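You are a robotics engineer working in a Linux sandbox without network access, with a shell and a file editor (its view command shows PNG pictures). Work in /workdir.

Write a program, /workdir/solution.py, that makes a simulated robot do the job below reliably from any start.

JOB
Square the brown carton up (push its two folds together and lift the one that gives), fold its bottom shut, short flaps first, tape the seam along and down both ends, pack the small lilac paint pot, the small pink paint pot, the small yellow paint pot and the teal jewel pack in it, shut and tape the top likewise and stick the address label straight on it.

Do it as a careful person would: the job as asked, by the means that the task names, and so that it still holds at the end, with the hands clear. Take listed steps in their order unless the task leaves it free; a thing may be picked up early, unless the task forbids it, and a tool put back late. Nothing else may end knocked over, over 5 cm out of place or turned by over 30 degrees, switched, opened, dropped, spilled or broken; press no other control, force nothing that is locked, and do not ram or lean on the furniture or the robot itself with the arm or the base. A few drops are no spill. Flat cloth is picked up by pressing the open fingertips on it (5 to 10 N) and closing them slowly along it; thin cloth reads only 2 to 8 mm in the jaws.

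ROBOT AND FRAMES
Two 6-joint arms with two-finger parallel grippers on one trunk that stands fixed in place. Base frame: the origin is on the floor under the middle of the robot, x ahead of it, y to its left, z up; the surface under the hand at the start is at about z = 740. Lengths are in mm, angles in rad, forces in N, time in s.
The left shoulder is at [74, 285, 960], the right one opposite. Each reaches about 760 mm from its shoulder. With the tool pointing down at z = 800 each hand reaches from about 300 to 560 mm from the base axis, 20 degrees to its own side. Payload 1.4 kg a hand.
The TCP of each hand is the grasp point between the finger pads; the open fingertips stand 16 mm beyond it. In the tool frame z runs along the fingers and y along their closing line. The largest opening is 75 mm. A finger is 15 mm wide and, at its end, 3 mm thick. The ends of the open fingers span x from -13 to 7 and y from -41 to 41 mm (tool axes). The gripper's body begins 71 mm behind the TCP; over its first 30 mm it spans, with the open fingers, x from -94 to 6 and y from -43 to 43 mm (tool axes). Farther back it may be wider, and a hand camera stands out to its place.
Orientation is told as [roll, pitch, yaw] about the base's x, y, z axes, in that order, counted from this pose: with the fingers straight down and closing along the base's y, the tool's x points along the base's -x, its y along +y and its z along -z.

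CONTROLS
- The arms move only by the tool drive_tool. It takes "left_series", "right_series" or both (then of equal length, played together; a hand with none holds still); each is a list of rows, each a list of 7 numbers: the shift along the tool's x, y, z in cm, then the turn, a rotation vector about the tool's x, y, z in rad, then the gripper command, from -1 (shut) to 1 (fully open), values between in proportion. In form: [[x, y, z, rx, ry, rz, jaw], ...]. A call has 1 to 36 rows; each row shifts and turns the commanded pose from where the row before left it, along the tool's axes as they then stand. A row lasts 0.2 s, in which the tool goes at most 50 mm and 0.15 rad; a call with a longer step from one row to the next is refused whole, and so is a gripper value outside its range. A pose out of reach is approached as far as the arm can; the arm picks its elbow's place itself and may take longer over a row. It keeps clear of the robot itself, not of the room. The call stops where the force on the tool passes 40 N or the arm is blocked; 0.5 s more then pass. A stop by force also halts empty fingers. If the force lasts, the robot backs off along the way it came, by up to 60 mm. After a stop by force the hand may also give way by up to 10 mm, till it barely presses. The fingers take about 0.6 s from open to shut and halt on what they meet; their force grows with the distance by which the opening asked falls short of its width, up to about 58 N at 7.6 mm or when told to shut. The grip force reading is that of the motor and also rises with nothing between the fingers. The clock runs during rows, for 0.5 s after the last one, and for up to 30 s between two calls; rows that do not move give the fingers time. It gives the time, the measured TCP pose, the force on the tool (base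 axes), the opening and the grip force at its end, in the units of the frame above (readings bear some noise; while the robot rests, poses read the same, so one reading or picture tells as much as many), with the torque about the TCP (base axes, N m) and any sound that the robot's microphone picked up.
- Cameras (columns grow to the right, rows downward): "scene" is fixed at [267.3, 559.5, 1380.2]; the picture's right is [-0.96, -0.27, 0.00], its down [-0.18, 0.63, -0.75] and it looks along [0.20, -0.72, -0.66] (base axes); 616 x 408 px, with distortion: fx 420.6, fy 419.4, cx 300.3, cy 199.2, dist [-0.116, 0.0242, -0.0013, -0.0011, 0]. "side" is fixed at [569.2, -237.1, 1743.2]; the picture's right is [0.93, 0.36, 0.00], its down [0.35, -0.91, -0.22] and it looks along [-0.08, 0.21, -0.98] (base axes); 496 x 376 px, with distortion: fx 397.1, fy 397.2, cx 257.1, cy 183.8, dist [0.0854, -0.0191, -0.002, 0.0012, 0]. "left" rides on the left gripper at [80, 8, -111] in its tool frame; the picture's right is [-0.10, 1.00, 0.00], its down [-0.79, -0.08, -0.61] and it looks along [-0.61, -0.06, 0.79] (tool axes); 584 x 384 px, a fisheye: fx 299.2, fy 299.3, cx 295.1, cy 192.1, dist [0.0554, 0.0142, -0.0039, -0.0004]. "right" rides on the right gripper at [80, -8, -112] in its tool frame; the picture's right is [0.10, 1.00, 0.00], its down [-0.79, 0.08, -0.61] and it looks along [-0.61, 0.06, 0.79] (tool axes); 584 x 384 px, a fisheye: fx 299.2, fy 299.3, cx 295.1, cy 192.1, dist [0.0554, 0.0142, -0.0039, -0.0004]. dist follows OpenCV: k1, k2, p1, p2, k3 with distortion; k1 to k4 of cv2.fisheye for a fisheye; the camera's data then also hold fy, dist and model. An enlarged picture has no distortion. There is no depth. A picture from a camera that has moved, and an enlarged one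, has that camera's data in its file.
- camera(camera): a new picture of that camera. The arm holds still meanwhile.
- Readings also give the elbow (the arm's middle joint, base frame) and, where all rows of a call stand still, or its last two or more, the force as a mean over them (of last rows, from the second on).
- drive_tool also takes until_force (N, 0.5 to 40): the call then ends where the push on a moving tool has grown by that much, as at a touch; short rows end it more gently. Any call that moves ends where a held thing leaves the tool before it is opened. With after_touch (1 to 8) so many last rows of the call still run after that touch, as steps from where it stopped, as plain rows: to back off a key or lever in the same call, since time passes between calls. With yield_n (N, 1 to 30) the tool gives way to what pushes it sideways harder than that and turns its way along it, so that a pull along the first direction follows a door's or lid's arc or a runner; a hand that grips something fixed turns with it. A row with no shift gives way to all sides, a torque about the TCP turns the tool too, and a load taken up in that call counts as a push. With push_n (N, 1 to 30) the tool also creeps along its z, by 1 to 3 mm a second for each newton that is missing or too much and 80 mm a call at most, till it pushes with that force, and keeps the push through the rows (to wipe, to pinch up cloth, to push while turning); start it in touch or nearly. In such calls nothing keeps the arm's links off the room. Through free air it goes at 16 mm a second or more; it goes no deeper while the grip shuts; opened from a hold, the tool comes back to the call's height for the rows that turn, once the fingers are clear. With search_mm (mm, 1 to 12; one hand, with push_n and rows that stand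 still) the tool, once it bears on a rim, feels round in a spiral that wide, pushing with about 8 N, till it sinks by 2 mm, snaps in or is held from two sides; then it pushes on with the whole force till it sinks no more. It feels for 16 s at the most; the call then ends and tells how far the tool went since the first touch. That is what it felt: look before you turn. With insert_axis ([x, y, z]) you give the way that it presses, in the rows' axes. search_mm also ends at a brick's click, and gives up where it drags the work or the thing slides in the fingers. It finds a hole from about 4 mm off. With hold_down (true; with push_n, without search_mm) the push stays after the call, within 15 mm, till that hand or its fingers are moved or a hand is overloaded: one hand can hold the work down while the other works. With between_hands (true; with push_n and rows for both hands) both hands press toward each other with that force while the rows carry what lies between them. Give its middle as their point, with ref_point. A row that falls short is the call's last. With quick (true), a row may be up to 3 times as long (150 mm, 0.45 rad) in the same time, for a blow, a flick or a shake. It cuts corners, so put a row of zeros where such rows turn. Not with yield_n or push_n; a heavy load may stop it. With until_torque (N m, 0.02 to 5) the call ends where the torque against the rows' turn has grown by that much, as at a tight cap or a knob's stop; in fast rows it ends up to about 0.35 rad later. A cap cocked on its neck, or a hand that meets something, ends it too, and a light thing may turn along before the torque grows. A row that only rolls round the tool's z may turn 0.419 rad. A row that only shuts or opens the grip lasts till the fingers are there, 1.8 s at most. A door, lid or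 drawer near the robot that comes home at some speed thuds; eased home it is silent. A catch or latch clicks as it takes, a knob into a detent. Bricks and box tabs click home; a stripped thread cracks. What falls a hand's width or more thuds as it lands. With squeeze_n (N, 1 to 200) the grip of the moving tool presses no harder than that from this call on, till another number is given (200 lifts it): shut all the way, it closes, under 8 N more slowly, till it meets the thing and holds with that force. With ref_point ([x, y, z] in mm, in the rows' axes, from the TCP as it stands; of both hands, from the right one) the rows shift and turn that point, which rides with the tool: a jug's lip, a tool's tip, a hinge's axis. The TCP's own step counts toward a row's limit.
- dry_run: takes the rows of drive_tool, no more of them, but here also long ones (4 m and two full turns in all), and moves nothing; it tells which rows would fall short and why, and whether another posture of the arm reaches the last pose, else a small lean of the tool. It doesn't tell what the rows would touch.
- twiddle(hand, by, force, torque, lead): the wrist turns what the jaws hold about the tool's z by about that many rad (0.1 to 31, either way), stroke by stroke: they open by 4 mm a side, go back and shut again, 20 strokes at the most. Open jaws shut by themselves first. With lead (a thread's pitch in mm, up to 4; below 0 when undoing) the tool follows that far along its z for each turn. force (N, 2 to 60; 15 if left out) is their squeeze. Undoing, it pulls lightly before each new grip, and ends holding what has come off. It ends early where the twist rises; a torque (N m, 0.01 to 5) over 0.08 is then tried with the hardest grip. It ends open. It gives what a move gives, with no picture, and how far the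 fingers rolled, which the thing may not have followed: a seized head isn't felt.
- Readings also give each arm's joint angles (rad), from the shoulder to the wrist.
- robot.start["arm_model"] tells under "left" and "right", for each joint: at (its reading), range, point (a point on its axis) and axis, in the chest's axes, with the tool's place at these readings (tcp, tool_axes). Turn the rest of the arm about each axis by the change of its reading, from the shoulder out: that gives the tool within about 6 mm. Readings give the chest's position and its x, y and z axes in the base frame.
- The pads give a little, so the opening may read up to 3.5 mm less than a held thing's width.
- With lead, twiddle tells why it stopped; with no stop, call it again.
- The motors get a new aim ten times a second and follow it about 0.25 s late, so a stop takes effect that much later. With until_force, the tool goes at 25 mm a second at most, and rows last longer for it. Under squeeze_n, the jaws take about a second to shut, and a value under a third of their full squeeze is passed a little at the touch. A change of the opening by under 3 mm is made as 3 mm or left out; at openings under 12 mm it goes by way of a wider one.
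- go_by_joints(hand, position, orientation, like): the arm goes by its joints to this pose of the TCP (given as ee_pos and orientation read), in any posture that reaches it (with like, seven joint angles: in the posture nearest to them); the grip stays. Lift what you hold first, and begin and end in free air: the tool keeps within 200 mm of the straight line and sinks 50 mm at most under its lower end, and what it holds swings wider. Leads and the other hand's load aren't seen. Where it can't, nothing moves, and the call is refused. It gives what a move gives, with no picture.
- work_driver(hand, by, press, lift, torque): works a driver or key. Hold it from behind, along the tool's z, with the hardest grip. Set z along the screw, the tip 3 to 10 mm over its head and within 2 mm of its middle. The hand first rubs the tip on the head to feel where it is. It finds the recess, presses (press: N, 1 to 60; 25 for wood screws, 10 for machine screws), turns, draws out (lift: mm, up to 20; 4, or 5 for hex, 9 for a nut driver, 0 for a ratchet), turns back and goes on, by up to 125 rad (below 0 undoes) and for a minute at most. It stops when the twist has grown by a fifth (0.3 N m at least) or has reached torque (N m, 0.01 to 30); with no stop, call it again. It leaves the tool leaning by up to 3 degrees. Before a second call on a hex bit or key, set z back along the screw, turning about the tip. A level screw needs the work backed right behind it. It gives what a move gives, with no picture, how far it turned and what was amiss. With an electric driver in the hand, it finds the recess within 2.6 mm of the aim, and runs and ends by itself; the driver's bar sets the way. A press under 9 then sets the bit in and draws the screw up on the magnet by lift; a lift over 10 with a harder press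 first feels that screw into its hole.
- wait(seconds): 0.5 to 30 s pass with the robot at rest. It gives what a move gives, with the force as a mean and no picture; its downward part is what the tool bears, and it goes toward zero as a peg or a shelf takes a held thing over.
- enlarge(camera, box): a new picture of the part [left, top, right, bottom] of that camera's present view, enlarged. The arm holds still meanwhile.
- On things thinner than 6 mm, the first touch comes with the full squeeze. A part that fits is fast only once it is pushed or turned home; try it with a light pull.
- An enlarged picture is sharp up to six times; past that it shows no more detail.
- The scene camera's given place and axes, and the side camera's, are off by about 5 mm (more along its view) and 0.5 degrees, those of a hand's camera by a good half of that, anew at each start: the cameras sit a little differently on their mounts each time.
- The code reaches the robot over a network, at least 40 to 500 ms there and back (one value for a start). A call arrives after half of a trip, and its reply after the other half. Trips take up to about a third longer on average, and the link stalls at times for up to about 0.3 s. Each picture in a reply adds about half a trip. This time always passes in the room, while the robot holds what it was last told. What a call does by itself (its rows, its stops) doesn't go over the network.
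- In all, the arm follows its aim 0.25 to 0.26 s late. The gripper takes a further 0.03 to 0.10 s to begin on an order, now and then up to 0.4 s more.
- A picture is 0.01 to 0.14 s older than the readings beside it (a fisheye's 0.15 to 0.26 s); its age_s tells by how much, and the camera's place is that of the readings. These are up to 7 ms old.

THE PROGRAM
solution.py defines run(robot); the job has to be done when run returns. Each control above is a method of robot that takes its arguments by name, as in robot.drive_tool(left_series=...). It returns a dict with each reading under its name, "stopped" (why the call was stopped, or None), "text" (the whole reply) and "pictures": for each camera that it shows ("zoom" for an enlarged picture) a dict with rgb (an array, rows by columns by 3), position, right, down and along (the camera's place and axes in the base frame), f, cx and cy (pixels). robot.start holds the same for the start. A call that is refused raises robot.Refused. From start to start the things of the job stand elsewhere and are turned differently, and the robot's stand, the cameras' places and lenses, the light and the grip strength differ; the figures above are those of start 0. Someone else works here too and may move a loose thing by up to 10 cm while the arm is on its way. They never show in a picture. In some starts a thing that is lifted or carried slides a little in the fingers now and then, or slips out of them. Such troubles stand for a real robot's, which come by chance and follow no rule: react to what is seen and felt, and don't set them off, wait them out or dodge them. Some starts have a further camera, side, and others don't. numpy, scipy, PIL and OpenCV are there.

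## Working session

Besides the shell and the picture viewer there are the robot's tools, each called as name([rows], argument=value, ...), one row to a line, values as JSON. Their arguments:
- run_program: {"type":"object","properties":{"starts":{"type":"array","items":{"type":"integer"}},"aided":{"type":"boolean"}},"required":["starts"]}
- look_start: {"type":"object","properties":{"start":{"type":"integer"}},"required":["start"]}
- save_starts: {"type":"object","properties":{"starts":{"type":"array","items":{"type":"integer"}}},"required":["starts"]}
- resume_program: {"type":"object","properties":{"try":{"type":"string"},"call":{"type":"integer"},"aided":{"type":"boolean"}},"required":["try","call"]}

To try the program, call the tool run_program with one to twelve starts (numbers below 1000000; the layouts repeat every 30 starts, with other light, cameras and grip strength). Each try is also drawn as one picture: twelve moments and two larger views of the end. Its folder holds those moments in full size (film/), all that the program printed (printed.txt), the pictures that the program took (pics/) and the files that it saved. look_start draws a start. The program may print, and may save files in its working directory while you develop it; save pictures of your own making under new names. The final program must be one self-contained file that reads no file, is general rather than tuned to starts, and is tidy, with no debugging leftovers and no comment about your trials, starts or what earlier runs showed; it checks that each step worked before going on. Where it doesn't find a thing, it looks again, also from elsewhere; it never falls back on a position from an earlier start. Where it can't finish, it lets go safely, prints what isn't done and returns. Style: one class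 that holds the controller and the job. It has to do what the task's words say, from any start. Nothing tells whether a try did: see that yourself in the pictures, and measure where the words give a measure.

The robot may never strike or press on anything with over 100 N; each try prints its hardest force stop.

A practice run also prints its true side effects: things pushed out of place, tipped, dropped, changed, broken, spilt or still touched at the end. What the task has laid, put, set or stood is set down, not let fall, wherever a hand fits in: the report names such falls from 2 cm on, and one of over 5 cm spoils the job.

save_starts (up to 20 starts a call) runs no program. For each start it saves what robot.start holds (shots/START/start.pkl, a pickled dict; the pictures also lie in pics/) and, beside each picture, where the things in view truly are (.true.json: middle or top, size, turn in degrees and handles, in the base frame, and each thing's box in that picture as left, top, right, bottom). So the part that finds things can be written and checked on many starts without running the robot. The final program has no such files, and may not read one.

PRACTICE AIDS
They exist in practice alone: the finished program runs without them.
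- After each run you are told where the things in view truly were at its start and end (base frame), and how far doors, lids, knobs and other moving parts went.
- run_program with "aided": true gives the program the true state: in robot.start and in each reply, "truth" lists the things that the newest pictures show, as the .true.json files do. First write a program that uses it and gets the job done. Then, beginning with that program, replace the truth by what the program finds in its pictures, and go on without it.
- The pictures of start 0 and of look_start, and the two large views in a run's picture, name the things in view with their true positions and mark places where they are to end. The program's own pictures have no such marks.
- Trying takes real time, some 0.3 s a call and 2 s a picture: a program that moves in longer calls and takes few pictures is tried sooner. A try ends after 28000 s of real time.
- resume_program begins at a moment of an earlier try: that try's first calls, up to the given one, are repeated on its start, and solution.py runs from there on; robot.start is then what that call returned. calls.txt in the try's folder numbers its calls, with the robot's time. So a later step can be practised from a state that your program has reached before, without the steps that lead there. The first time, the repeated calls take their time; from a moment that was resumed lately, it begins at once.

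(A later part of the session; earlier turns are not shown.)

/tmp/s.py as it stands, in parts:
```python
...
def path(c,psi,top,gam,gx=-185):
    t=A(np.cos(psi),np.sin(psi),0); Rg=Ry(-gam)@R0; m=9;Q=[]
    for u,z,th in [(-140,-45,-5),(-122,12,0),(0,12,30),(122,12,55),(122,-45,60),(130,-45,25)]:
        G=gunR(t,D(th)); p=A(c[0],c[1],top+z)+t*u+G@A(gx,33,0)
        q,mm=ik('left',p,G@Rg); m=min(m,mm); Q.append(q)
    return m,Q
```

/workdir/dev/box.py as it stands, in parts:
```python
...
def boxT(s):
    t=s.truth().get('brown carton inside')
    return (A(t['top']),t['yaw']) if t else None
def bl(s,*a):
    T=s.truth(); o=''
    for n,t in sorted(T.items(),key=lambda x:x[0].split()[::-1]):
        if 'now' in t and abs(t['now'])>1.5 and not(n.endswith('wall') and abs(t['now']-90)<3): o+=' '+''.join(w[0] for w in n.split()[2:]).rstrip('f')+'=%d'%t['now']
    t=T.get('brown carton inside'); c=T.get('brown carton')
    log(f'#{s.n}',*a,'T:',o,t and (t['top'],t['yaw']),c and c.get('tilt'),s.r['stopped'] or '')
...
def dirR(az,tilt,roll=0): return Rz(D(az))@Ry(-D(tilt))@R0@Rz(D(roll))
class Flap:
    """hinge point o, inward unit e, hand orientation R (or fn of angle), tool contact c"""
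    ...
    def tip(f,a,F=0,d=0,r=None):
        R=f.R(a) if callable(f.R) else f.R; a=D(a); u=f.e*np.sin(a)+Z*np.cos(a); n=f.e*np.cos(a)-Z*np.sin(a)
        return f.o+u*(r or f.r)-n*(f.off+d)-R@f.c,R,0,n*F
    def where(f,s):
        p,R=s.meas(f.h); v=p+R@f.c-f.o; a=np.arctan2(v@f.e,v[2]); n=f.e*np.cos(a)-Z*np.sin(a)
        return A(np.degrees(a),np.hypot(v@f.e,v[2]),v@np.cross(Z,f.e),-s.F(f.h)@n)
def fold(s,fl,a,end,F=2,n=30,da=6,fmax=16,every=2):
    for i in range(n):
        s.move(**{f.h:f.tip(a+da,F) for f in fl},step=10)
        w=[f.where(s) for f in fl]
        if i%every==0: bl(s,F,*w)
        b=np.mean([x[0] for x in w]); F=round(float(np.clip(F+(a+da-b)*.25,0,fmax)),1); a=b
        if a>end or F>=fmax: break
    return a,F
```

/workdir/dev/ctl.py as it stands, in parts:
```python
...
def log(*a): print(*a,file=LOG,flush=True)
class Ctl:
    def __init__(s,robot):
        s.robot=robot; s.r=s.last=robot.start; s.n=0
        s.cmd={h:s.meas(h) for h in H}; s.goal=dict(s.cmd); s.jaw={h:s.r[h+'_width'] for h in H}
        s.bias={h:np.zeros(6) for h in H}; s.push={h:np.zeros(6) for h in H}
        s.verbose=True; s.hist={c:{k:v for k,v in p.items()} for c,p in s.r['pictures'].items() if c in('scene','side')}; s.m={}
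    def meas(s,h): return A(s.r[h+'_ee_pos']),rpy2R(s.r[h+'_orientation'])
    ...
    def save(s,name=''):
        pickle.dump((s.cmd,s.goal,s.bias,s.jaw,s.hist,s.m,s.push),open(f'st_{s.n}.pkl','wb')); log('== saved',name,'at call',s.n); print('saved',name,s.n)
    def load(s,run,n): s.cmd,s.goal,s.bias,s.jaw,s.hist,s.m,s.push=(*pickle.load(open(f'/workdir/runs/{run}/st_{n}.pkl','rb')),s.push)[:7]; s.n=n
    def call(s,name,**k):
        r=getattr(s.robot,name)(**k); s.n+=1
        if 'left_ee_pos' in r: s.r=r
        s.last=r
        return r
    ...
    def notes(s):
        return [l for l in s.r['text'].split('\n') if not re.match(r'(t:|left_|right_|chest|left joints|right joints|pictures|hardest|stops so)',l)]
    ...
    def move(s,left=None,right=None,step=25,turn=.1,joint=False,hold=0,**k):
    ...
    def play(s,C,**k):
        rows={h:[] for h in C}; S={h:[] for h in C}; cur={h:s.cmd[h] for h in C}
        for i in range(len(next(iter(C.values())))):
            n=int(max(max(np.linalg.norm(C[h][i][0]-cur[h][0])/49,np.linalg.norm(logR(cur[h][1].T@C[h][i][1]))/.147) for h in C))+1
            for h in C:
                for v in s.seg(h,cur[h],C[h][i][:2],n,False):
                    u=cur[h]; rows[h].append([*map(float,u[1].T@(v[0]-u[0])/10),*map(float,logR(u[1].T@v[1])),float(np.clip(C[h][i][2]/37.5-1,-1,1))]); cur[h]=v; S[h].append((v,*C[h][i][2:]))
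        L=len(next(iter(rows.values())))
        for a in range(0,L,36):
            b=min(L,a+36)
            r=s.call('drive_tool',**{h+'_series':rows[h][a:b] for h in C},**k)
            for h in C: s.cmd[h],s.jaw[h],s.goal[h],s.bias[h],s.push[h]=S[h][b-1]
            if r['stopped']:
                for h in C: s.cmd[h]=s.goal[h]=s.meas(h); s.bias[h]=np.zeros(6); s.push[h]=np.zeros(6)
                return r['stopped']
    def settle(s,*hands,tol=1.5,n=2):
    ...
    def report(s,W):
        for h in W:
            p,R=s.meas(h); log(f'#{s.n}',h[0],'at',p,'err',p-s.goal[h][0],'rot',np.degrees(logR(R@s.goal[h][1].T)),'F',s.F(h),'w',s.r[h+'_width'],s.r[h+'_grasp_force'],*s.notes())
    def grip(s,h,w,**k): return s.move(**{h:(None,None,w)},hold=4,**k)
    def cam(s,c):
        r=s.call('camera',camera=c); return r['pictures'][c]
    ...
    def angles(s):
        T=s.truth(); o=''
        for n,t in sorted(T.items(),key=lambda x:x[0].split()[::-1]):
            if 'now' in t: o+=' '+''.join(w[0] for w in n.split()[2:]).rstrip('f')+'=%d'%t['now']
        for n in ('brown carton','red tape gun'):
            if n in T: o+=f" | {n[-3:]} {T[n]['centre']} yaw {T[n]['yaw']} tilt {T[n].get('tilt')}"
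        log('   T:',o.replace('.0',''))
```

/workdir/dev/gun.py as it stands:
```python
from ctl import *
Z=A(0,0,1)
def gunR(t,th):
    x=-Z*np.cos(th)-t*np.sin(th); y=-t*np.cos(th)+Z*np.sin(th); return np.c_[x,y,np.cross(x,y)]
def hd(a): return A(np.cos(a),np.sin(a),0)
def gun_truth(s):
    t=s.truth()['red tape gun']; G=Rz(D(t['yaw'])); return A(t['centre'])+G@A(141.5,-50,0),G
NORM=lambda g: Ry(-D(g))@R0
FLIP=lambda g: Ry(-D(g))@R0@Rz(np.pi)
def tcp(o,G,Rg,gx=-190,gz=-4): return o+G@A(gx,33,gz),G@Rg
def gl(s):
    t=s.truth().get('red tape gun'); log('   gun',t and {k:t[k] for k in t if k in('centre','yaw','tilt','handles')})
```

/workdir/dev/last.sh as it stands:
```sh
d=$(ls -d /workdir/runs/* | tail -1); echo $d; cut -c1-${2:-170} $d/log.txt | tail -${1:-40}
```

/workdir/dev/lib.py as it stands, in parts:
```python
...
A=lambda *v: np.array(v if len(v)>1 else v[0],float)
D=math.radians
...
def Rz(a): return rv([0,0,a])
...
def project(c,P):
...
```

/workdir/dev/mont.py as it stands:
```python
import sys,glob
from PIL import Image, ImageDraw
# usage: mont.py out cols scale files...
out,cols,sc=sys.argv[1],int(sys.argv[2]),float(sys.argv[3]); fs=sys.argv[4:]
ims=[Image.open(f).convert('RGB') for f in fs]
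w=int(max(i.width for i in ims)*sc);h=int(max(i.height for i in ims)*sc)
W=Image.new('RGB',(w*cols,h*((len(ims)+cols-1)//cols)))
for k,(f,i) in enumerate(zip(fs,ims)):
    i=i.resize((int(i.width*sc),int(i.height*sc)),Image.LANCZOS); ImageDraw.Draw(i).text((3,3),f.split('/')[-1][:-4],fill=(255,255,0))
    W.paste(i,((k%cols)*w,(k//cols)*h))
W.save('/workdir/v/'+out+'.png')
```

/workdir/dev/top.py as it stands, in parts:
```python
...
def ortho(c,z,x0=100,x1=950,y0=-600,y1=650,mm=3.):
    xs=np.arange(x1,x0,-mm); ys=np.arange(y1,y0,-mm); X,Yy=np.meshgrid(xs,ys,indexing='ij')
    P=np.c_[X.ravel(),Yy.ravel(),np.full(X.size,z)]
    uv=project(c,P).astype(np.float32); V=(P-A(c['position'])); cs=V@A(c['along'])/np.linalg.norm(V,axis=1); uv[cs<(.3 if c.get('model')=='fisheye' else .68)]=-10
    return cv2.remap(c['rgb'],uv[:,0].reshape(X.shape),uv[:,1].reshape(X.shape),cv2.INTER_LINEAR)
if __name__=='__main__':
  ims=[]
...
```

```bash
cd /workdir; dev/last.sh 25 200; ls runs/030*/pics
```

```text
/workdir/runs/030_start24
#96 105 [107.9  61.1  -4.5   1.7] [104.1  61.6   1.2   0.9] T:  bb=0 fb=0 lb=123 rb=112 lt=0 rt=0 bw=91 lw=88 rw=88 ([426.0, 35.0, 911.0], -80.0) 90 
#97 115 [119.3  61.2  -6.    0.6] [115.8  61.6   3.9   0.6] T:  bb=0 fb=0 lb=133 rb=124 lt=0 rt=0 bw=91 lw=88 rw=88 ([426.0, 35.0, 911.0], -80.0) 90 
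#98 125 [129.2  60.2  -6.8   0.4] [126.6  61.7   5.1  -0.4] T:  bb=0 fb=0 lb=143 rb=136 lt=0 rt=0 bw=91 lw=88 rw=88 ([426.0, 35.0, 911.0], -80.0) 90 
#99 135 [140.4  59.8  -6.3  -0.2] [137.8  60.3   5.1   0. ] T:  bb=0 fb=0 lb=154 rb=148 lt=0 rt=0 bw=91 lw=88 rw=88 ([426.0, 35.0, 911.0], -80.0) 90 
#100 145 [155.4  62.5  -7.7   6.7] [153.7  62.3   7.7   6.7] T:  fb=0 lb=168 rb=164 ft=0 lt=0 rt=0 bw=91 lw=88 rw=88 ([426.0, 35.0, 911.0], -80.0) 90 
#101 155 [155.6  62.4  -7.    9.2] [153.7  62.1   7.    9.4] T:  fb=0 lb=167 rb=163 ft=0 lt=0 rt=0 bw=91 lw=88 rw=88 ([426.0, 35.0, 911.0], -80.0) 90 
== saved  at call 102
#103 out T:  bb=0 fb=0 lb=93 rb=90 lt=0 rt=0 bw=91 lw=88 rw=88 ([430.0, 35.0, 911.0], -78.0) 90 
#104 T:  bb=0 fb=0 lb=93 rb=90 lt=0 rt=0 bw=91 lw=88 rw=88 ([430.0, 35.0, 911.0], -78.0) 90 
#106 155 [154.7  62.1  -7.    9.1] [153.7  60.7   4.7  10. ] T:  fb=0 lb=167 rb=163 ft=0 lt=0 rt=0 bw=90 lw=89 rw=89 ([430.0, 35.0, 911.0], -79.0) 90 
#107 T:  fb=0 lb=166 rb=163 ft=0 lt=0 rt=0 bw=90 lw=89 rw=89 ([432.0, 35.0, 911.0], -79.0) 90 
#108 T:  fb=0 lb=166 rb=163 ft=0 lt=0 rt=0 bw=89 lw=90 rw=90 ([432.0, 34.0, 911.0], -79.0) 90 
#109 T:  fb=0 lb=166 rb=163 ft=0 lt=0 rt=0 bw=89 lw=90 rw=90 ([432.0, 34.0, 911.0], -79.0) 90 
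#110 T:  fb=0 lb=166 rb=162 ft=0 lt=0 rt=0 bw=89 lw=90 rw=90 ([432.0, 34.0, 911.0], -79.0) 90 
#111 out T:  bb=0 fb=0 lb=142 rb=137 lt=0 rt=0 bw=89 lw=90 rw=90 ([435.0, 37.0, 911.0], -78.0) 90 
#112 T:  bb=0 fb=0 lb=142 rb=137 lt=0 rt=0 bw=89 lw=90 rw=90 ([435.0, 37.0, 911.0], -78.0) 90 
#113 T:  bb=0 fb=0 lb=142 rb=137 lt=0 rt=0 bw=89 lw=90 rw=90 ([435.0, 37.0, 911.0], -78.0) 90 
== saved  at call 114
126_scene.json
126_scene.png
133_scene.json
133_scene.png
152_scene.json
152_scene.png
```

```bash
cd /workdir
python3 - <<'E'
import re
p='/workdir/dev/box.py'; t=open(p).read()
t=t.replace("w=[f.where(s) for f in fl]; bl(s,F,*w)","w=[f.where(s) for f in fl]\n        if i%every==0: bl(s,F,*w)").replace("da=6,fmax=16)","da=6,fmax=16,every=2)")
t=t.replace("        if a>end: break\n","        if a>end or F>=fmax: break\n")
t=t.replace("if 'now' in t: o+=' '+''.join(w[0] for w in n.split()[2:]).rstrip('f')+'=%d'%t['now']","if 'now' in t and abs(t['now'])>1.5 and not(n.endswith('wall') and abs(t['now']-90)<3): o+=' '+''.join(w[0] for w in n.split()[2:]).rstrip('f')+'=%d'%t['now']")
open(p,'w').write(t)
E
cat > solution.py <<'E'
import sys; sys.path.insert(0,'/workdir/dev')
from box import *
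def run(robot):
    s=Ctl(robot); s.load('030_start24',114); Y=Rz(D(12)); o=A(435,37,917); s.verbose=False
    ex,ey=Y[:,0],Y[:,1]
    L=Flap('left',o+ex*77-ey*8,-ex,dirR(-78,55),off=6); R=Flap('right',o-ex*77,ex,dirR(12,50),c=A(-8,0,16))
    s.move(left=(o+Y@A(0,200,130),dirR(-80,55)),right=(o+Y@A(-60,-200,130),dirR(60,55)),joint=True)
    s.move(left=(L.tip(0,d=25)[0]+Z*50,L.R),right=(R.tip(0,d=25)[0]+Z*50,R.R),joint=True)
    s.move(left=L.tip(0,d=25),right=R.tip(0,d=25)); s.move(left=L.tip(0),right=R.tip(0),step=10); bl(s)
    a,F=fold(s,[L,R],0,45,F=3); s.cam('scene'); s.save()
    for i in range(8):
        L.o=L.o+ey*6; R.o=R.o-ey*6
        a,F=fold(s,[L,R],a,88,F,n=1)
        if a>88: break
    s.move(left=L.tip(90,F),right=R.tip(90,F),step=10); bl(s)
    s.cam('scene'); s.cam('side'); s.save()
    for T in (1,3,6):
        for _ in range(T): s.call('wait',seconds=30)
        bl(s,'held',T)
        s.move(left=[L.tip(a) for a in (70,50,30,15)],right=[R.tip(a) for a in (70,50,30,15)],step=10); s.call('wait',seconds=10); bl(s,'out')
        if T==6: break
        s.move(left=[L.tip(a,F) for a in (30,50,70,90)],right=[R.tip(a,F) for a in (30,50,70,90)],step=10); bl(s)
    s.cam('scene'); s.save()
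E
```

```text
(no output)
```

resume_program(try="030_start24", call=114, aided=true)

```text
start 24: the program ran to its end; ended at 831 s after 29 calls; force stops 0; side effects: none; picture: runs/031_start24/film.png
truly, at the start (base frame, mm): brown carton middle [411.0, 33.0, 742.0], turned -72.0 degrees; small lilac paint pot middle [312.0, -321.0, 759.0], turned 157.0 degrees; brown carton inside top [368.0, 19.0, 818.0], turned -72.0 degrees; small pink paint pot middle [469.0, -315.0, 759.0], turned -79.0 degrees; small yellow paint pot middle [297.0, -185.0, 759.0], turned -104.0 degrees; teal jewel pack middle [377.0, -411.0, 753.0], turned 26.0 degrees; address label middle [601.0, -312.0, 815.0], turned -96.0 degrees; brown carton left bottom flap middle [319.0, 39.0, 748.0], turned to 0.0 degrees (shut 90.0, open 0.0); brown carton front bottom flap middle [326.0, 5.0, 742.0], turned to 0.0 degrees (shut 90.0, open 0.0); brown carton left wall middle [400.0, 66.0, 748.0], turned to 2.0 degrees (shut 90.0, open 0.0); brown carton back bottom flap middle [374.0, -138.0, 751.0], turned to 0.0 degrees (shut 90.0, open 0.0); brown carton right bottom flap middle [388.0, -170.0, 744.0], turned to -0.0 degrees (shut 90.0, open 0.0); brown carton back wall middle [458.0, -110.0, 751.0], turned to 178.0 degrees (shut 90.0, open 0.0); brown carton left top flap middle [480.0, 93.0, 748.0], turned to 0.0 degrees (shut 90.0, open 0.0); brown carton front top flap middle [495.0, 61.0, 742.0], turned to 0.0 degrees (shut 90.0, open 0.0); label feeder middle [627.0, -314.0, 777.0], turned -96.0 degrees
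truly, at the end (base frame, mm): brown carton middle [445.0, 73.0, 866.0], turned -70.0 degrees; small lilac paint pot middle [312.0, -321.0, 759.0], turned 157.0 degrees; brown carton inside top [518.0, 99.0, 911.0], turned -70.0 degrees; small pink paint pot middle [469.0, -315.0, 759.0], turned -79.0 degrees; small yellow paint pot middle [297.0, -185.0, 759.0], turned -104.0 degrees; teal jewel pack middle [377.0, -411.0, 753.0], turned 26.0 degrees; address label middle [601.0, -312.0, 815.0], turned -96.0 degrees; brown carton front bottom flap middle [419.0, 64.0, 943.0], turned to -47.4 degrees (shut 90.0, open 0.0); brown carton right bottom flap middle [545.0, 26.0, 909.0], turned to 96.4 degrees (shut 90.0, open 0.0); brown carton back bottom flap middle [593.0, 118.0, 955.0], turned to -1.1 degrees (shut 90.0, open 0.0); brown carton left bottom flap middle [493.0, 165.0, 906.0], turned to 101.1 degrees (shut 90.0, open 0.0); brown carton right wall middle [556.0, -10.0, 866.0], turned to 87.4 degrees (shut 90.0, open 0.0); brown carton back wall middle [592.0, 118.0, 866.0], turned to 92.6 degrees (shut 90.0, open 0.0); brown carton left wall middle [482.0, 201.0, 866.0], turned to 87.4 degrees (shut 90.0, open 0.0); brown carton front top flap middle [442.0, 72.0, 778.0], turned to -6.2 degrees (shut 90.0, open 0.0); brown carton right top flap middle [556.0, -11.0, 781.0], turned to -1.1 degrees (shut 90.0, open 0.0)
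truly, parts that move: brown carton left bottom flap turns from 90 (shut) to 0 (open) degrees: 0 at the start, 0 to 168.2 on the way, 101.1 at the end; brown carton front bottom flap turns from 90 (shut) to 0 (open) degrees: 0 at the start, -75.5 to 0.3 on the way, -47.4 at the end; brown carton left wall turns from 90 (shut) to 0 (open) degrees: 2 at the start, 2 to 90.7 on the way, 87.4 at the end; brown carton back bottom flap turns from 90 (shut) to 0 (open) degrees: 0 at the start, -5.3 to 1.2 on the way, -1.1 at the end; brown carton right bottom flap turns from 90 (shut) to 0 (open) degrees: -0 at the start, -0 to 164.5 on the way, 96.4 at the end; brown carton back wall turns from 90 (shut) to 0 (open) degrees: 178 at the start, 89.3 to 178 on the way, 92.6 at the end; brown carton left top flap turns from 90 (shut) to 0 (open) degrees: 0 at the start, 0 to 6.7 on the way, 4.3 at the end; brown carton front top flap turns from 90 (shut) to 0 (open) degrees: 0 at the start, -21.6 to 2.4 on the way, -6.2 at the end
saved  120
saved  124
saved  143
```

```bash
cd /workdir; dev/last.sh 40 200; ls runs/031*/pics
```

```text
/workdir/runs/031_start24
#118 T:  fb=-74 lb=102 rb=98 ft=-21 ([512.0, 90.0, 909.0], -104.0) 88 
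#119 3 [148.   59.1 -67.2  -6.6] [111.1  52.4 -41.8  10.7] T:  fb=-75 lb=101 rb=98 ft=-21 ([519.0, 94.0, 909.0], -103.0) 88 
== saved  at call 120
#121 0.0 [ 154.   109.  -111.4   -2. ] [ 167.2  165.7 -121.6   -0.1] T:  fb=-66 lb=111 rb=106 ft=2 lt=6 ([468.0, 159.0, 927.0], -64.0) 63 
#122 T:  fb=-67 lb=111 rb=106 lt=4 ([466.0, 158.0, 928.0], -64.0) 64 stopped in row 3 (left hand): the arm was blocked (arm near the other arm); the commanded pose is now the measured one
== saved  at call 124
#125 held 1 T:  fb=-66 lb=111 rb=106 lt=4 ([466.0, 158.0, 928.0], -64.0) 64 
#127 out T:  fb=-47 lb=101 rb=96 ft=-3 ([513.0, 96.0, 911.0], -71.0) 90 
#128 T:  fb=-47 lb=101 rb=96 ft=-6 ([523.0, 100.0, 911.0], -70.0) 90 
#131 held 3 T:  fb=-47 lb=101 rb=96 ft=-6 ([523.0, 100.0, 911.0], -70.0) 90 
#133 out T:  fb=-47 lb=101 rb=96 ft=-5 ([520.0, 99.0, 911.0], -70.0) 90 
#134 T:  fb=-47 lb=101 rb=96 ft=-6 ([522.0, 100.0, 911.0], -70.0) 90 
#140 held 6 T:  fb=-47 lb=101 rb=96 ft=-6 ([522.0, 100.0, 911.0], -70.0) 90 
#142 out T:  fb=-47 lb=101 rb=96 ft=-6 ([518.0, 99.0, 911.0], -70.0) 90 
== saved  at call 143
154_scene.json
154_scene.png
160_scene.json
160_scene.png
163_scene.json
163_scene.png
164_side.json
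164_side.png
191_scene.json
191_scene.png
```

```bash
cd /workdir; python3 dev/mont.py a 2 1.0 runs/030_start24/pics/133_scene.png runs/030_start24/pics/152_scene.png runs/030_start24/film/11*.png runs/031_start24/film/00*.png; tail -22 runs/030_start24/calls.txt | cut -c1-200
```

```text
93 250.9 s drive_tool
94 251.9 s drive_tool
95 252.0 s camera
96 253.2 s drive_tool
97 254.2 s drive_tool
98 255.2 s drive_tool
99 256.0 s drive_tool
100 257.1 s drive_tool
101 258.1 s drive_tool
102 258.1 s camera
103 262.8 s drive_tool
104 283.4 s wait
105 287.8 s drive_tool
106 288.6 s drive_tool
107 319.1 s wait
108 349.7 s wait
109 380.3 s wait
110 410.9 s wait
111 412.1 s drive_tool
112 432.6 s wait
113 463.2 s wait
114 463.3 s camera
```

View /workdir/v/a.png

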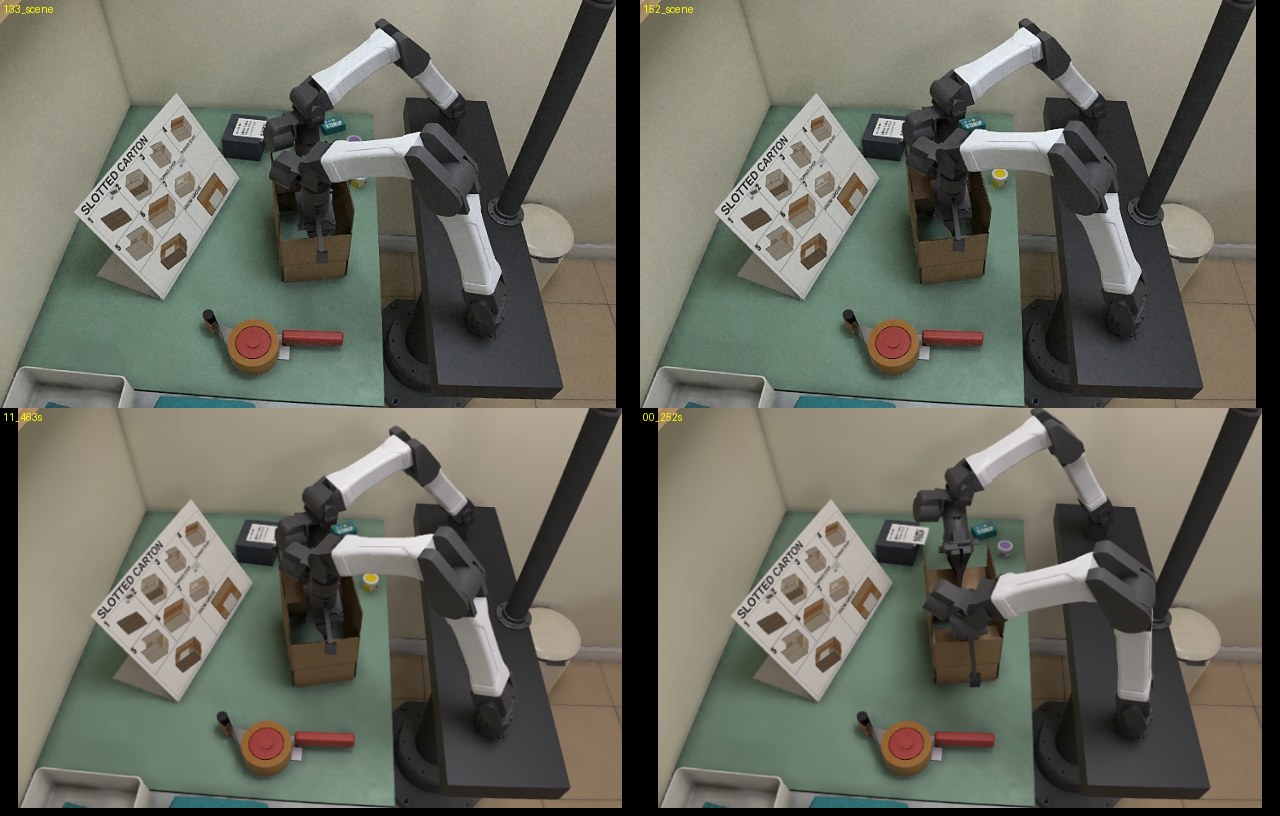

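```bash
cd /workdir; grep -h "held thing" runs/*/log.txt | cut -c1-330 | head; cat runs/030_start24/printed.txt; grep -n "^#11[01]" runs/030_start24/log.txt; for i in 026 027 028 029 030 031; do stat -c '%n %w %y' runs/${i}_start24/solution.py runs/${i}_start24/log.txt runs/${i}_start24/film.png | cut -c1-120; done
```

```text
#26 r at [356.3   3.5 845.1] err [0. 0. 0.] rot [0. 0. 0.] F [-0.3 -0.1 -2.3] w 0.0 41.2 stopped in row 7 (right hand): the held thing left the tool; the commanded pose is now the measured one
saved  102
saved  114
14:#110 T:  fb=0 lb=166 rb=162 ft=0 lt=0 rt=0 bw=89 lw=90 rw=90 ([432.0, 34.0, 911.0], -79.0) 90 
15:#111 out T:  bb=0 fb=0 lb=142 rb=137 lt=0 rt=0 bw=89 lw=90 rw=90 ([435.0, 37.0, 911.0], -78.0) 90 
runs/026_start24/solution.py 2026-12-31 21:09:50.898813227 +0000 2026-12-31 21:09:50.904700820 +0000
runs/026_start24/log.txt 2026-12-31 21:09:51.606813256 +0000 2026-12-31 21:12:33.400616726 +0000
runs/026_start24/film.png 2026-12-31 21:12:47.370820670 +0000 1970-01-01 00:00:00.000000000 +0000
runs/027_start24/solution.py 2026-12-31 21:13:38.886822843 +0000 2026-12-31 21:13:38.894055131 +0000
runs/027_start24/log.txt 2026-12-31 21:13:39.598822873 +0000 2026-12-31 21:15:17.153615192 +0000
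runs/027_start24/film.png 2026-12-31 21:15:32.054827616 +0000 1970-01-01 00:00:00.000000000 +0000
runs/028_start24/solution.py 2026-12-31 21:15:58.742828742 +0000 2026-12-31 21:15:58.747654762 +0000
runs/028_start24/log.txt 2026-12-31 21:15:59.410828770 +0000 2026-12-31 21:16:26.278513754 +0000
runs/028_start24/film.png 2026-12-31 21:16:40.790830515 +0000 1970-01-01 00:00:00.000000000 +0000
runs/029_start24/solution.py 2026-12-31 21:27:33.722858055 +0000 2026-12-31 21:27:33.729798472 +0000
runs/029_start24/log.txt 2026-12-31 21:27:34.354858081 +0000 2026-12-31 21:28:57.690861596 +0000
runs/029_start24/film.png 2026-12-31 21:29:26.506862812 +0000 1970-01-01 00:00:00.000000000 +0000
runs/030_start24/solution.py 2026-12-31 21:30:17.438864960 +0000 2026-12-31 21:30:17.442599028 +0000
runs/030_start24/log.txt 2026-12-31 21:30:18.254864994 +0000 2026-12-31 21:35:41.769020324 +0000
runs/030_start24/film.png 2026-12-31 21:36:09.978879830 +0000 1970-01-01 00:00:00.000000000 +0000
runs/031_start24/solution.py 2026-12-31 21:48:57.022912182 +0000 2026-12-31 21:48:57.027268457 +0000
runs/031_start24/log.txt 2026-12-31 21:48:57.982912223 +0000 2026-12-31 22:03:59.068552697 +0000
runs/031_start24/film.png 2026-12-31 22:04:27.714951437 +0000 1970-01-01 00:00:00.000000000 +0000
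```

```bash
cd /workdir; python3 - <<'E'
import pickle,numpy as np
np.set_printoptions(precision=1,suppress=True)
for n in (102,114):
    st=pickle.load(open(f'runs/030_start24/st_{n}.pkl','rb')); print(n,{h:st[1][h][0] for h in st[1]},st[2])
E
grep -n "def bl" -A7 dev/box.py; cat runs/030_start24/log.txt | cut -c150-400
```

```text
102 {'left': array([410.1, 122.3, 874.1]), 'right': array([441.9, -58.3, 874.1])} {'left': array([-0., -0.,  0., -0., -0., -0.]), 'right': array([-0., -0.,  0., -0., -0., -0.])}
114 {'left': array([409. , 128.2, 973.9]), 'right': array([443. , -64.2, 973.9])} {'left': array([-0., -0., -0.,  0., -0., -0.]), 'right': array([-0., -0., -0.,  0., -0., -0.])}
7:def bl(s,*a):
8-    T=s.truth(); o=''
9-    for n,t in sorted(T.items(),key=lambda x:x[0].split()[::-1]):
10-        if 'now' in t and abs(t['now'])>1.5 and not(n.endswith('wall') and abs(t['now']-90)<3): o+=' '+''.join(w[0] for w in n.split()[2:]).rstrip('f')+'=%d'%t['now']
11-    t=T.get('brown carton inside'); c=T.get('brown carton')
12-    log(f'#{s.n}',*a,'T:',o,t and (t['top'],t['yaw']),c and c.get('tilt'),s.r['stopped'] or '')
13-def marg(h,poses): return min(ik(h,p[0],p[1])[1] for p in poses)
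14-def scan(h,fn,*ranges,top=6):




 
 



 
```

```bash
cd /workdir; python3 - <<'E'
p='/workdir/dev/ctl.py'; t=open(p).read()
t=t.replace("""        s.last=r
        return r""","""        s.last=r
        if 'left_ee_pos' in r and (n:=[l for l in s.notes() if l.strip()]): log(f'#{s.n} note:',repr(r['stopped']),*n)
        return r""")
t=t.replace("if r['stopped']:\n","if r['stopped'] or 'commanded pose is now' in r['text']:\n").replace("return r['stopped']","return r['stopped'] or 'ended'")
t=t.replace(""",s.r[h+'_grasp_force'],*s.notes())""",""",s.r[h+'_grasp_force'])""")
t=t.replace("""    def call(s,name""","""    def adopt(s):
        for h in H: s.cmd[h]=s.goal[h]=s.meas(h)
    def call(s,name""")
open(p,'w').write(t)
p='/workdir/dev/box.py'; t=open(p).read()
t=t.replace(",s.r['stopped'] or '')",")")
open(p,'w').write(t)
E
cat > solution.py <<'E'
import sys; sys.path.insert(0,'/workdir/dev')
from box import *
def run(robot):
    s=Ctl(robot); s.load('030_start24',102); Y=Rz(D(10)); o=A(426,32,913); s.verbose=False
    ey=Y[:,1]
    tl=lambda a: np.interp(a,[90,130],[50,15])
    L=Flap('left',o+ey*111.8,-ey,lambda a: dirR(-80,tl(a)),r=60,c=A(-3,0,16)); R=Flap('right',o-ey*111.8,ey,lambda a: dirR(100,tl(a)),r=60,c=A(-3,0,16))
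    s.move(left=[L.tip(a) for a in (130,110,90,70,50)],right=[R.tip(a) for a in (130,110,90,70,50)],step=15); bl(s,'out'); s.report(H)
    s.move(left=(o+Y@A(0,150,120),dirR(-80,55)),right=(o+Y@A(0,-150,120),dirR(100,50)))
    c,yaw=boxT(s); Y=Rz(D(yaw+90)); o=A(c[0],c[1],917); ex,ey=Y[:,0],Y[:,1]
    L=Flap('left',o+ex*77-ey*8,-ex,dirR(yaw,55),off=6); R=Flap('right',o-ex*77,ex,dirR(yaw+90,50),c=A(-8,0,16))
    s.move(left=(o+Y@A(105,100,130),dirR(yaw,55)),right=(o+Y@A(-105,-100,130),dirR(40,50)),joint=True)
    s.move(left=(L.tip(0,d=25)[0]+Z*50,L.R),right=(R.tip(0,d=25)[0]+Z*50,R.R),joint=True); bl(s); s.save()
    s.move(left=L.tip(0,d=25),right=R.tip(0,d=25)); s.move(left=L.tip(0),right=R.tip(0),step=10); bl(s)
    a,F=fold(s,[L,R],0,45,F=3); s.cam('scene'); s.save()
    for i in range(10):
        L.o=L.o+ey*5; R.o=R.o-ey*5
        a,F=fold(s,[L,R],a,86,F,n=1)
        if a>86: break
    s.cam('scene'); s.cam('side'); s.save()
E
```

```text
(no output)
```

resume_program(try="030_start24", call=102, aided=true)

```text
start 24: the program ran to its end; ended at 290 s after 32 calls; force stops 0; side effects: class carton left bottom is still touched; class carton back bottom is still touched; picture: runs/032_start24/film.png
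truly, at the start (base frame, mm): brown carton middle [411.0, 33.0, 742.0], turned -72.0 degrees; small lilac paint pot middle [312.0, -321.0, 759.0], turned 157.0 degrees; brown carton inside top [368.0, 19.0, 818.0], turned -72.0 degrees; small pink paint pot middle [469.0, -315.0, 759.0], turned -79.0 degrees; small yellow paint pot middle [297.0, -185.0, 759.0], turned -104.0 degrees; teal jewel pack middle [377.0, -411.0, 753.0], turned 26.0 degrees; address label middle [601.0, -312.0, 815.0], turned -96.0 degrees; brown carton left bottom flap middle [319.0, 39.0, 748.0], turned to 0.0 degrees (shut 90.0, open 0.0); brown carton front bottom flap middle [326.0, 5.0, 742.0], turned to 0.0 degrees (shut 90.0, open 0.0); brown carton left wall middle [400.0, 66.0, 748.0], turned to 2.0 degrees (shut 90.0, open 0.0); brown carton back bottom flap middle [374.0, -138.0, 751.0], turned to 0.0 degrees (shut 90.0, open 0.0); brown carton right bottom flap middle [388.0, -170.0, 744.0], turned to -0.0 degrees (shut 90.0, open 0.0); brown carton back wall middle [458.0, -110.0, 751.0], turned to 178.0 degrees (shut 90.0, open 0.0); brown carton left top flap middle [480.0, 93.0, 748.0], turned to 0.0 degrees (shut 90.0, open 0.0); brown carton front top flap middle [495.0, 61.0, 742.0], turned to 0.0 degrees (shut 90.0, open 0.0); label feeder middle [627.0, -314.0, 777.0], turned -96.0 degrees
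truly, at the end (base frame, mm): brown carton middle [383.0, 37.0, 866.0], turned -54.0 degrees; small lilac paint pot middle [312.0, -321.0, 759.0], turned 157.0 degrees; brown carton inside top [445.0, 82.0, 911.0], turned -54.0 degrees; small pink paint pot middle [469.0, -315.0, 759.0], turned -79.0 degrees; small yellow paint pot middle [297.0, -185.0, 759.0], turned -104.0 degrees; teal jewel pack middle [377.0, -411.0, 753.0], turned 26.0 degrees; address label middle [601.0, -312.0, 815.0], turned -96.0 degrees; brown carton left bottom flap middle [400.0, 146.0, 903.0], turned to 105.7 degrees (shut 90.0, open 0.0); brown carton front bottom flap middle [396.0, 46.0, 952.0], turned to 24.2 degrees (shut 90.0, open 0.0); brown carton back bottom flap middle [472.0, 111.0, 917.0], turned to 90.7 degrees (shut 90.0, open 0.0); brown carton left wall middle [377.0, 175.0, 866.0], turned to 92.4 degrees (shut 90.0, open 0.0); brown carton back wall middle [503.0, 133.0, 866.0], turned to 87.6 degrees (shut 90.0, open 0.0); brown carton right bottom flap middle [485.0, 25.0, 911.0], turned to 93.4 degrees (shut 90.0, open 0.0); brown carton front top flap middle [383.0, 36.0, 778.0], turned to -1.0 degrees (shut 90.0, open 0.0); brown carton left top flap middle [377.0, 175.0, 782.0], turned to -0.0 degrees (shut 90.0, open 0.0); brown carton right wall middle [509.0, -5.0, 866.0], turned to 92.4 degrees (shut 90.0, open 0.0)
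truly, parts that move: brown carton left bottom flap turns from 90 (shut) to 0 (open) degrees: 0 at the start, 0 to 168.2 on the way, 105.7 at the end; brown carton front bottom flap turns from 90 (shut) to 0 (open) degrees: 0 at the start, 0 to 52.3 on the way, 24.2 at the end; brown carton left wall turns from 90 (shut) to 0 (open) degrees: 2 at the start, 2 to 92.5 on the way, 92.4 at the end; brown carton back bottom flap turns from 90 (shut) to 0 (open) degrees: 0 at the start, 0 to 90.7 on the way, 90.7 at the end; brown carton right bottom flap turns from 90 (shut) to 0 (open) degrees: -0 at the start, -0 to 164.5 on the way, 93.4 at the end; brown carton back wall turns from 90 (shut) to 0 (open) degrees: 178 at the start, 87.5 to 178 on the way, 87.6 at the end; brown carton left top flap turns from 90 (shut) to 0 (open) degrees: 0 at the start, 0 to 0 on the way, -0 at the end; brown carton front top flap turns from 90 (shut) to 0 (open) degrees: 0 at the start, -9.5 to 5 on the way, -1 at the end
saved  106
saved  122
saved  134
```

```bash
cd /workdir; dev/last.sh 40 200; python3 dev/mont.py a 3 0.8 runs/032*/pics/*scene.png runs/032*/pics/*side.png
```

```text
/workdir/runs/032_start24
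#103 out T:  lb=92 rb=90 ([430.0, 35.0, 911.0], -79.0) 90
#103 l at [413.  113.7 958.5] err [ 1.1  1.6 -2.6] rot [ 0.3 -0.   0.5] F [-1.2 -1.2 -2.4] w 0.0 36.7
#103 r at [443.1 -49.1 956.4] err [ 3.  -1.  -4.7] rot [-0.3  0.3 -0.3] F [-0.6  0.3 -3.4] w 0.0 30.3
!! unreachable right [ 452.  -115.7 1033. ] [0.21, 0.62, 0.89, 1.58, 0.7, -1.52] -0.05
#106 T:  lb=92 rb=90 ([430.0, 35.0, 911.0], -79.0) 90
== saved  at call 106
#108 T:  lb=92 rb=90 ([422.0, 35.0, 911.0], -76.0) 90
#109 3 [ 3.8 56.  -1.3  8.3] [ 3.9 60.7 -3.8  6.4] T:  bb=6 fb=4 lb=92 rb=90 ([432.0, 26.0, 911.0], -65.0) 90
#111 4.3 [ 6.3 56.4 -3.  10.1] [11.5 59.3 -6.5  8.9] T:  bb=9 fb=10 lb=92 rb=90 ([433.0, 28.0, 911.0], -65.0) 90
#113 6.4 [ 9.2 55.9 -3.  11. ] [ 15.3  58.  -10.5   9.2] T:  bb=10 fb=13 lb=92 rb=90 ([433.0, 28.0, 911.0], -65.0) 90
#115 8.5 [12.3 56.  -3.2 12.4] [ 19.5  57.6 -13.2  10.2] T:  bb=12 fb=17 lb=92 rb=90 ([432.0, 29.0, 911.0], -65.0) 90
#117 10.2 [20.  57.1 -5.2 14.3] [ 27.8  58.1 -12.7   9.4] T:  bb=14 fb=32 lb=92 rb=90 ft=3 ([427.0, 27.0, 911.0], -65.0) 90
#119 10.6 [33.5 58.9 -4.6 12.9] [ 37.8  55.7 -11.2  10.7] T:  bb=31 fb=46 lb=92 rb=90 ft=4 ([425.0, 26.0, 911.0], -65.0) 90
#121 9.9 [80.5 89.4 -9.7  5.9] [51.9 68.3 -5.7  7.7] T:  bb=70 fb=47 lb=92 rb=90 ([444.0, 37.0, 911.0], -63.0) 90
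== saved  at call 122
#123 6.0 [75.6 76.8 -6.5  8.9] [56.8 73.3  2.4 14.8] T:  bb=66 fb=47 lb=92 rb=90 ft=-8 ([452.0, 42.0, 911.0], -63.0) 90
#124 7.5 [74.6 73.5 -4.1  9. ] [57.6 75.3  7.5 11.3] T:  bb=66 fb=47 lb=92 rb=90 ft=-9 ([454.0, 43.0, 910.0], -62.0) 90
#125 9.0 [75.  74.4 -0.1  9.7] [58.1 75.2 12.1 11.9] T:  bb=66 fb=48 lb=92 rb=90 ft=-9 ([454.0, 44.0, 910.0], -62.0) 90
#126 10.4 [75.8 75.9  4.5 11.3] [57.8 74.6 16.7 13.2] T:  bb=66 fb=48 lb=92 rb=90 ft=-8 ([454.0, 43.0, 910.0], -62.0) 90
#127 11.8 [75.9 75.8  8.1 10.6] [58.5 74.3 21.3 14.2] T:  bb=66 fb=48 lb=92 rb=90 ft=-8 ([454.0, 44.0, 911.0], -62.0) 90
#128 13.2 [76.2 76.1 12.3 11.3] [58.9 73.6 26.1 12.3] T:  bb=67 fb=48 lb=92 rb=90 ft=-8 ([454.0, 45.0, 911.0], -62.0) 90
#129 14.6 [77.5 77.3 11.8 11.6] [59.6 71.4 28.7 14.7] T:  bb=68 fb=47 lb=92 rb=90 ft=-8 ([455.0, 45.0, 911.0], -62.0) 90
#130 15.8 [79.3 78.1  8.8 12.7] [63.2 66.4 28.3 15. ] T:  bb=69 fb=45 lb=92 rb=90 ft=-9 ([457.0, 50.0, 911.0], -60.0) 90
#131 16.0 [80.1 77.7  8.8 14.7] [69.1 61.2 26.  15.1] T:  bb=69 fb=45 lb=92 rb=90 ft=-9 ([458.0, 54.0, 911.0], -59.0) 90
#132 16.0 [94.8 90.9 -8.8  6.8] [153.9  53.  -17.4  -0.5] T:  bb=84 fb=24 lb=99 rb=90 ft=-1 ([450.0, 79.0, 911.0], -53.0) 90
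== saved  at call 134
```

View /workdir/v/a.png

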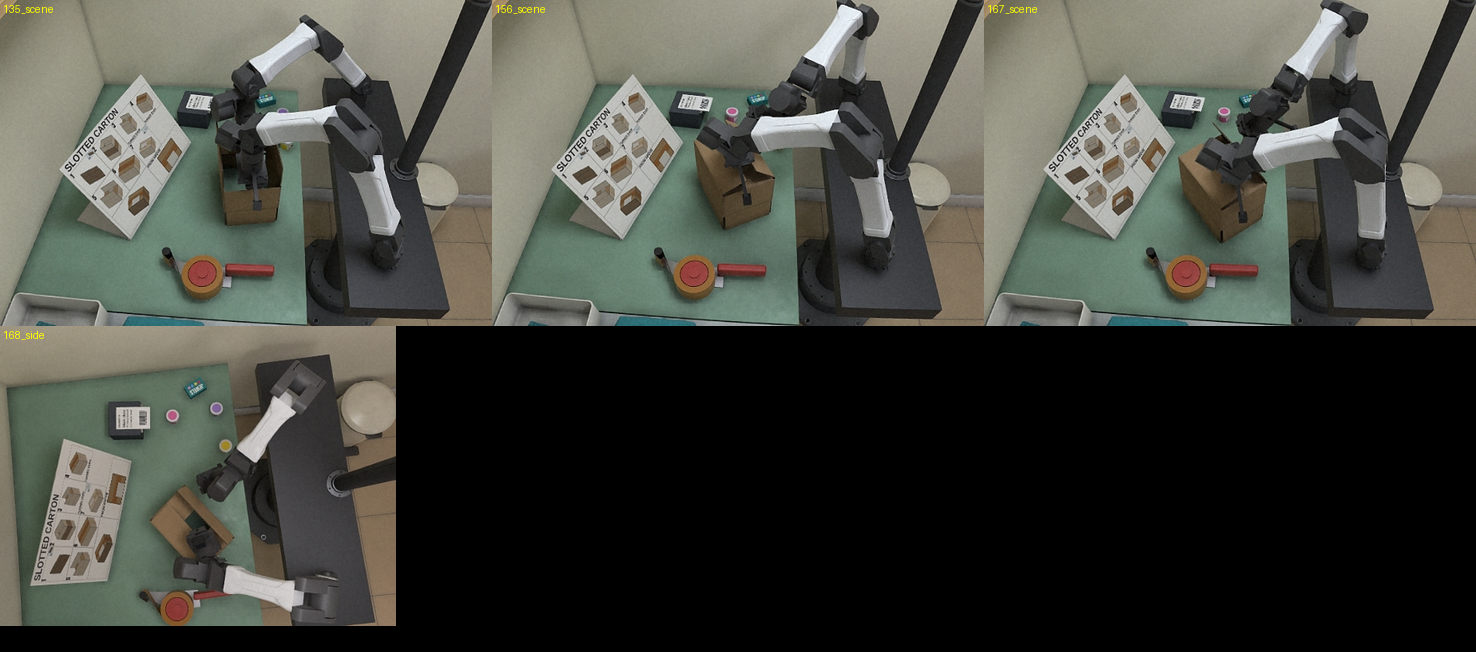

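```bash
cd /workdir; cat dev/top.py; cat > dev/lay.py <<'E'
from lib import *
import pickle,glob
def truth(n):
    T={}
    for f in glob.glob(f'/workdir/shots/{n}/pics/*.true.json'):
        d=json.load(open(f))
        for t in (d if isinstance(d,list) else d.get('things',d)): T[t['name']]=t
    return T
def start(n): return pickle.load(open(f'/workdir/shots/{n}/start.pkl','rb'))
def orth(c,z=740,x0=100,x1=900,y0=-600,y1=700,k=4):
    X,Yy=np.meshgrid(np.arange(x1,x0,-k),np.arange(y1,y0,-k),indexing='ij')
    uv=project(c,np.c_[X.ravel(),Yy.ravel(),np.full(X.size,z)]).astype(np.float32).reshape(*X.shape,2)
    return cv2.remap(c['rgb'],uv[...,0],uv[...,1],cv2.INTER_LINEAR)
if __name__=='__main__':
    ims=[]
    for n in range(30):
        st=start(n); T=truth(n); k=4
        im=np.clip(orth(st['pictures']['scene'],k=k)*1.2,0,255).astype(np.uint8)
        px=lambda p:(int((700-p[1])/k),int((900-p[0])/k))
        def rect(c,yaw,a,b,col):
            R=Rz(D(yaw)); cv2.polylines(im,[np.array([px(A(c)+R@A(i*a/2,j*b/2,0)) for i,j in((1,1),(1,-1),(-1,-1),(-1,1))])],True,col,1)
        for nm,t in T.items():
            if 'pot' in nm or 'pack' in nm or 'feeder' in nm or 'gun' in nm: rect(t['centre'],t['yaw'],*t['size'][:2],(255,0,0) if 'gun' in nm else (0,0,255))
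        t=T['brown carton']; rect(A(t['centre'])+Rz(D(t['yaw']))@A(75,0,0),t['yaw'],370,252,(255,255,0))
        for p in ((60,300),(60,-300),(400,0)): cv2.drawMarker(im,px(p),(255,255,255),cv2.MARKER_CROSS,8)
        cv2.putText(im,str(n),(3,14),0,.55,(255,255,0),2); ims.append(im)
        g=T.get('red tape gun'); print(n,t['centre'][:2],t['yaw'],g and (g['centre'][:2],g['yaw']),'side' in st['pictures'],A(st['pictures']['scene']['position']))
    cv2.imwrite('/workdir/v/a.png',np.vstack([np.hstack(ims[i:i+5]) for i in range(0,30,5)])[:,:,::-1])
E
cd dev && python3 lay.py | sed 's/\.0//g'
```

```text
from lib import *
import pickle,glob,sys
def ortho(c,z,x0=100,x1=950,y0=-600,y1=650,mm=3.):
    xs=np.arange(x1,x0,-mm); ys=np.arange(y1,y0,-mm); X,Yy=np.meshgrid(xs,ys,indexing='ij')
    P=np.c_[X.ravel(),Yy.ravel(),np.full(X.size,z)]
    uv=project(c,P).astype(np.float32); V=(P-A(c['position'])); cs=V@A(c['along'])/np.linalg.norm(V,axis=1); uv[cs<(.3 if c.get('model')=='fisheye' else .68)]=-10
    return cv2.remap(c['rgb'],uv[:,0].reshape(X.shape),uv[:,1].reshape(X.shape),cv2.INTER_LINEAR)
if __name__=='__main__':
  ims=[]
  for s in range(30):
    d=pickle.load(open(f'../shots/{s}/start.pkl','rb')); p=d['pictures']
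    a=ortho(p['side'],750,mm=3.5); b=ortho(p['scene'],750,mm=3.5); a=np.where(a.sum(2,keepdims=True)>0,a,b).copy()
    for v in range(200,950,200): cv2.line(a,(0,int((950-v)/3.5)),(400,int((950-v)/3.5)),(255,255,0),1)
    for v in (-300,0,300): cv2.line(a,(int((650-v)/3.5),0),(int((650-v)/3.5),400),(255,255,0),1)
    cv2.putText(a,str(s),(3,20),0,.7,(255,0,0),2); ims.append(a)
  cv2.imwrite('../v/a.png',np.vstack([np.hstack(ims[i*5:i*5+5]) for i in range(6)])[:,:,::-1])
0 [452, 99] -92 None True [ 267.3  559.5 1380.2]
1 [515, 31] -119 ([392, 268], 14) True [ 678.3  340.9 1637.1]
2 [393, 5] -90 None True [ 575.   446.2 1391. ]
3 [462, 19] -74 None True [ 502.7  352.9 1615.4]
4 [438, 133] -25 None True [ 187.3  708.6 1439.5]
5 [497, 46] -98 None True [ 579.3  440.9 1596.7]
6 [415, 189] -31 ([274, 373], 53) True [ 316.7  761.8 1934.4]
7 [493, 55] -90 None True [ 351.   542.  1466.7]
8 [425, 34] -79 None True [ 308.9  837.9 1778.1]
9 [451, -1] -104 None True [ 624.4  536.6 1407.9]
10 [524, 26] -82 ([537, 264], 10) True [ 490.2  397.6 1620.2]
11 [382, 15] -53 None True [ 735.   453.7 1525.7]Traceback (most recent call last):
  File "/workdir/dev/lay.py", line 24, in <module>
    t=T['brown carton']; rect(A(t['centre'])+Rz(D(t['yaw']))@A(75,0,0),t['yaw'],370,252,(255,255,0))
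      ~^^^^^^^^^^^^^^^^
KeyError: 'brown carton'
```

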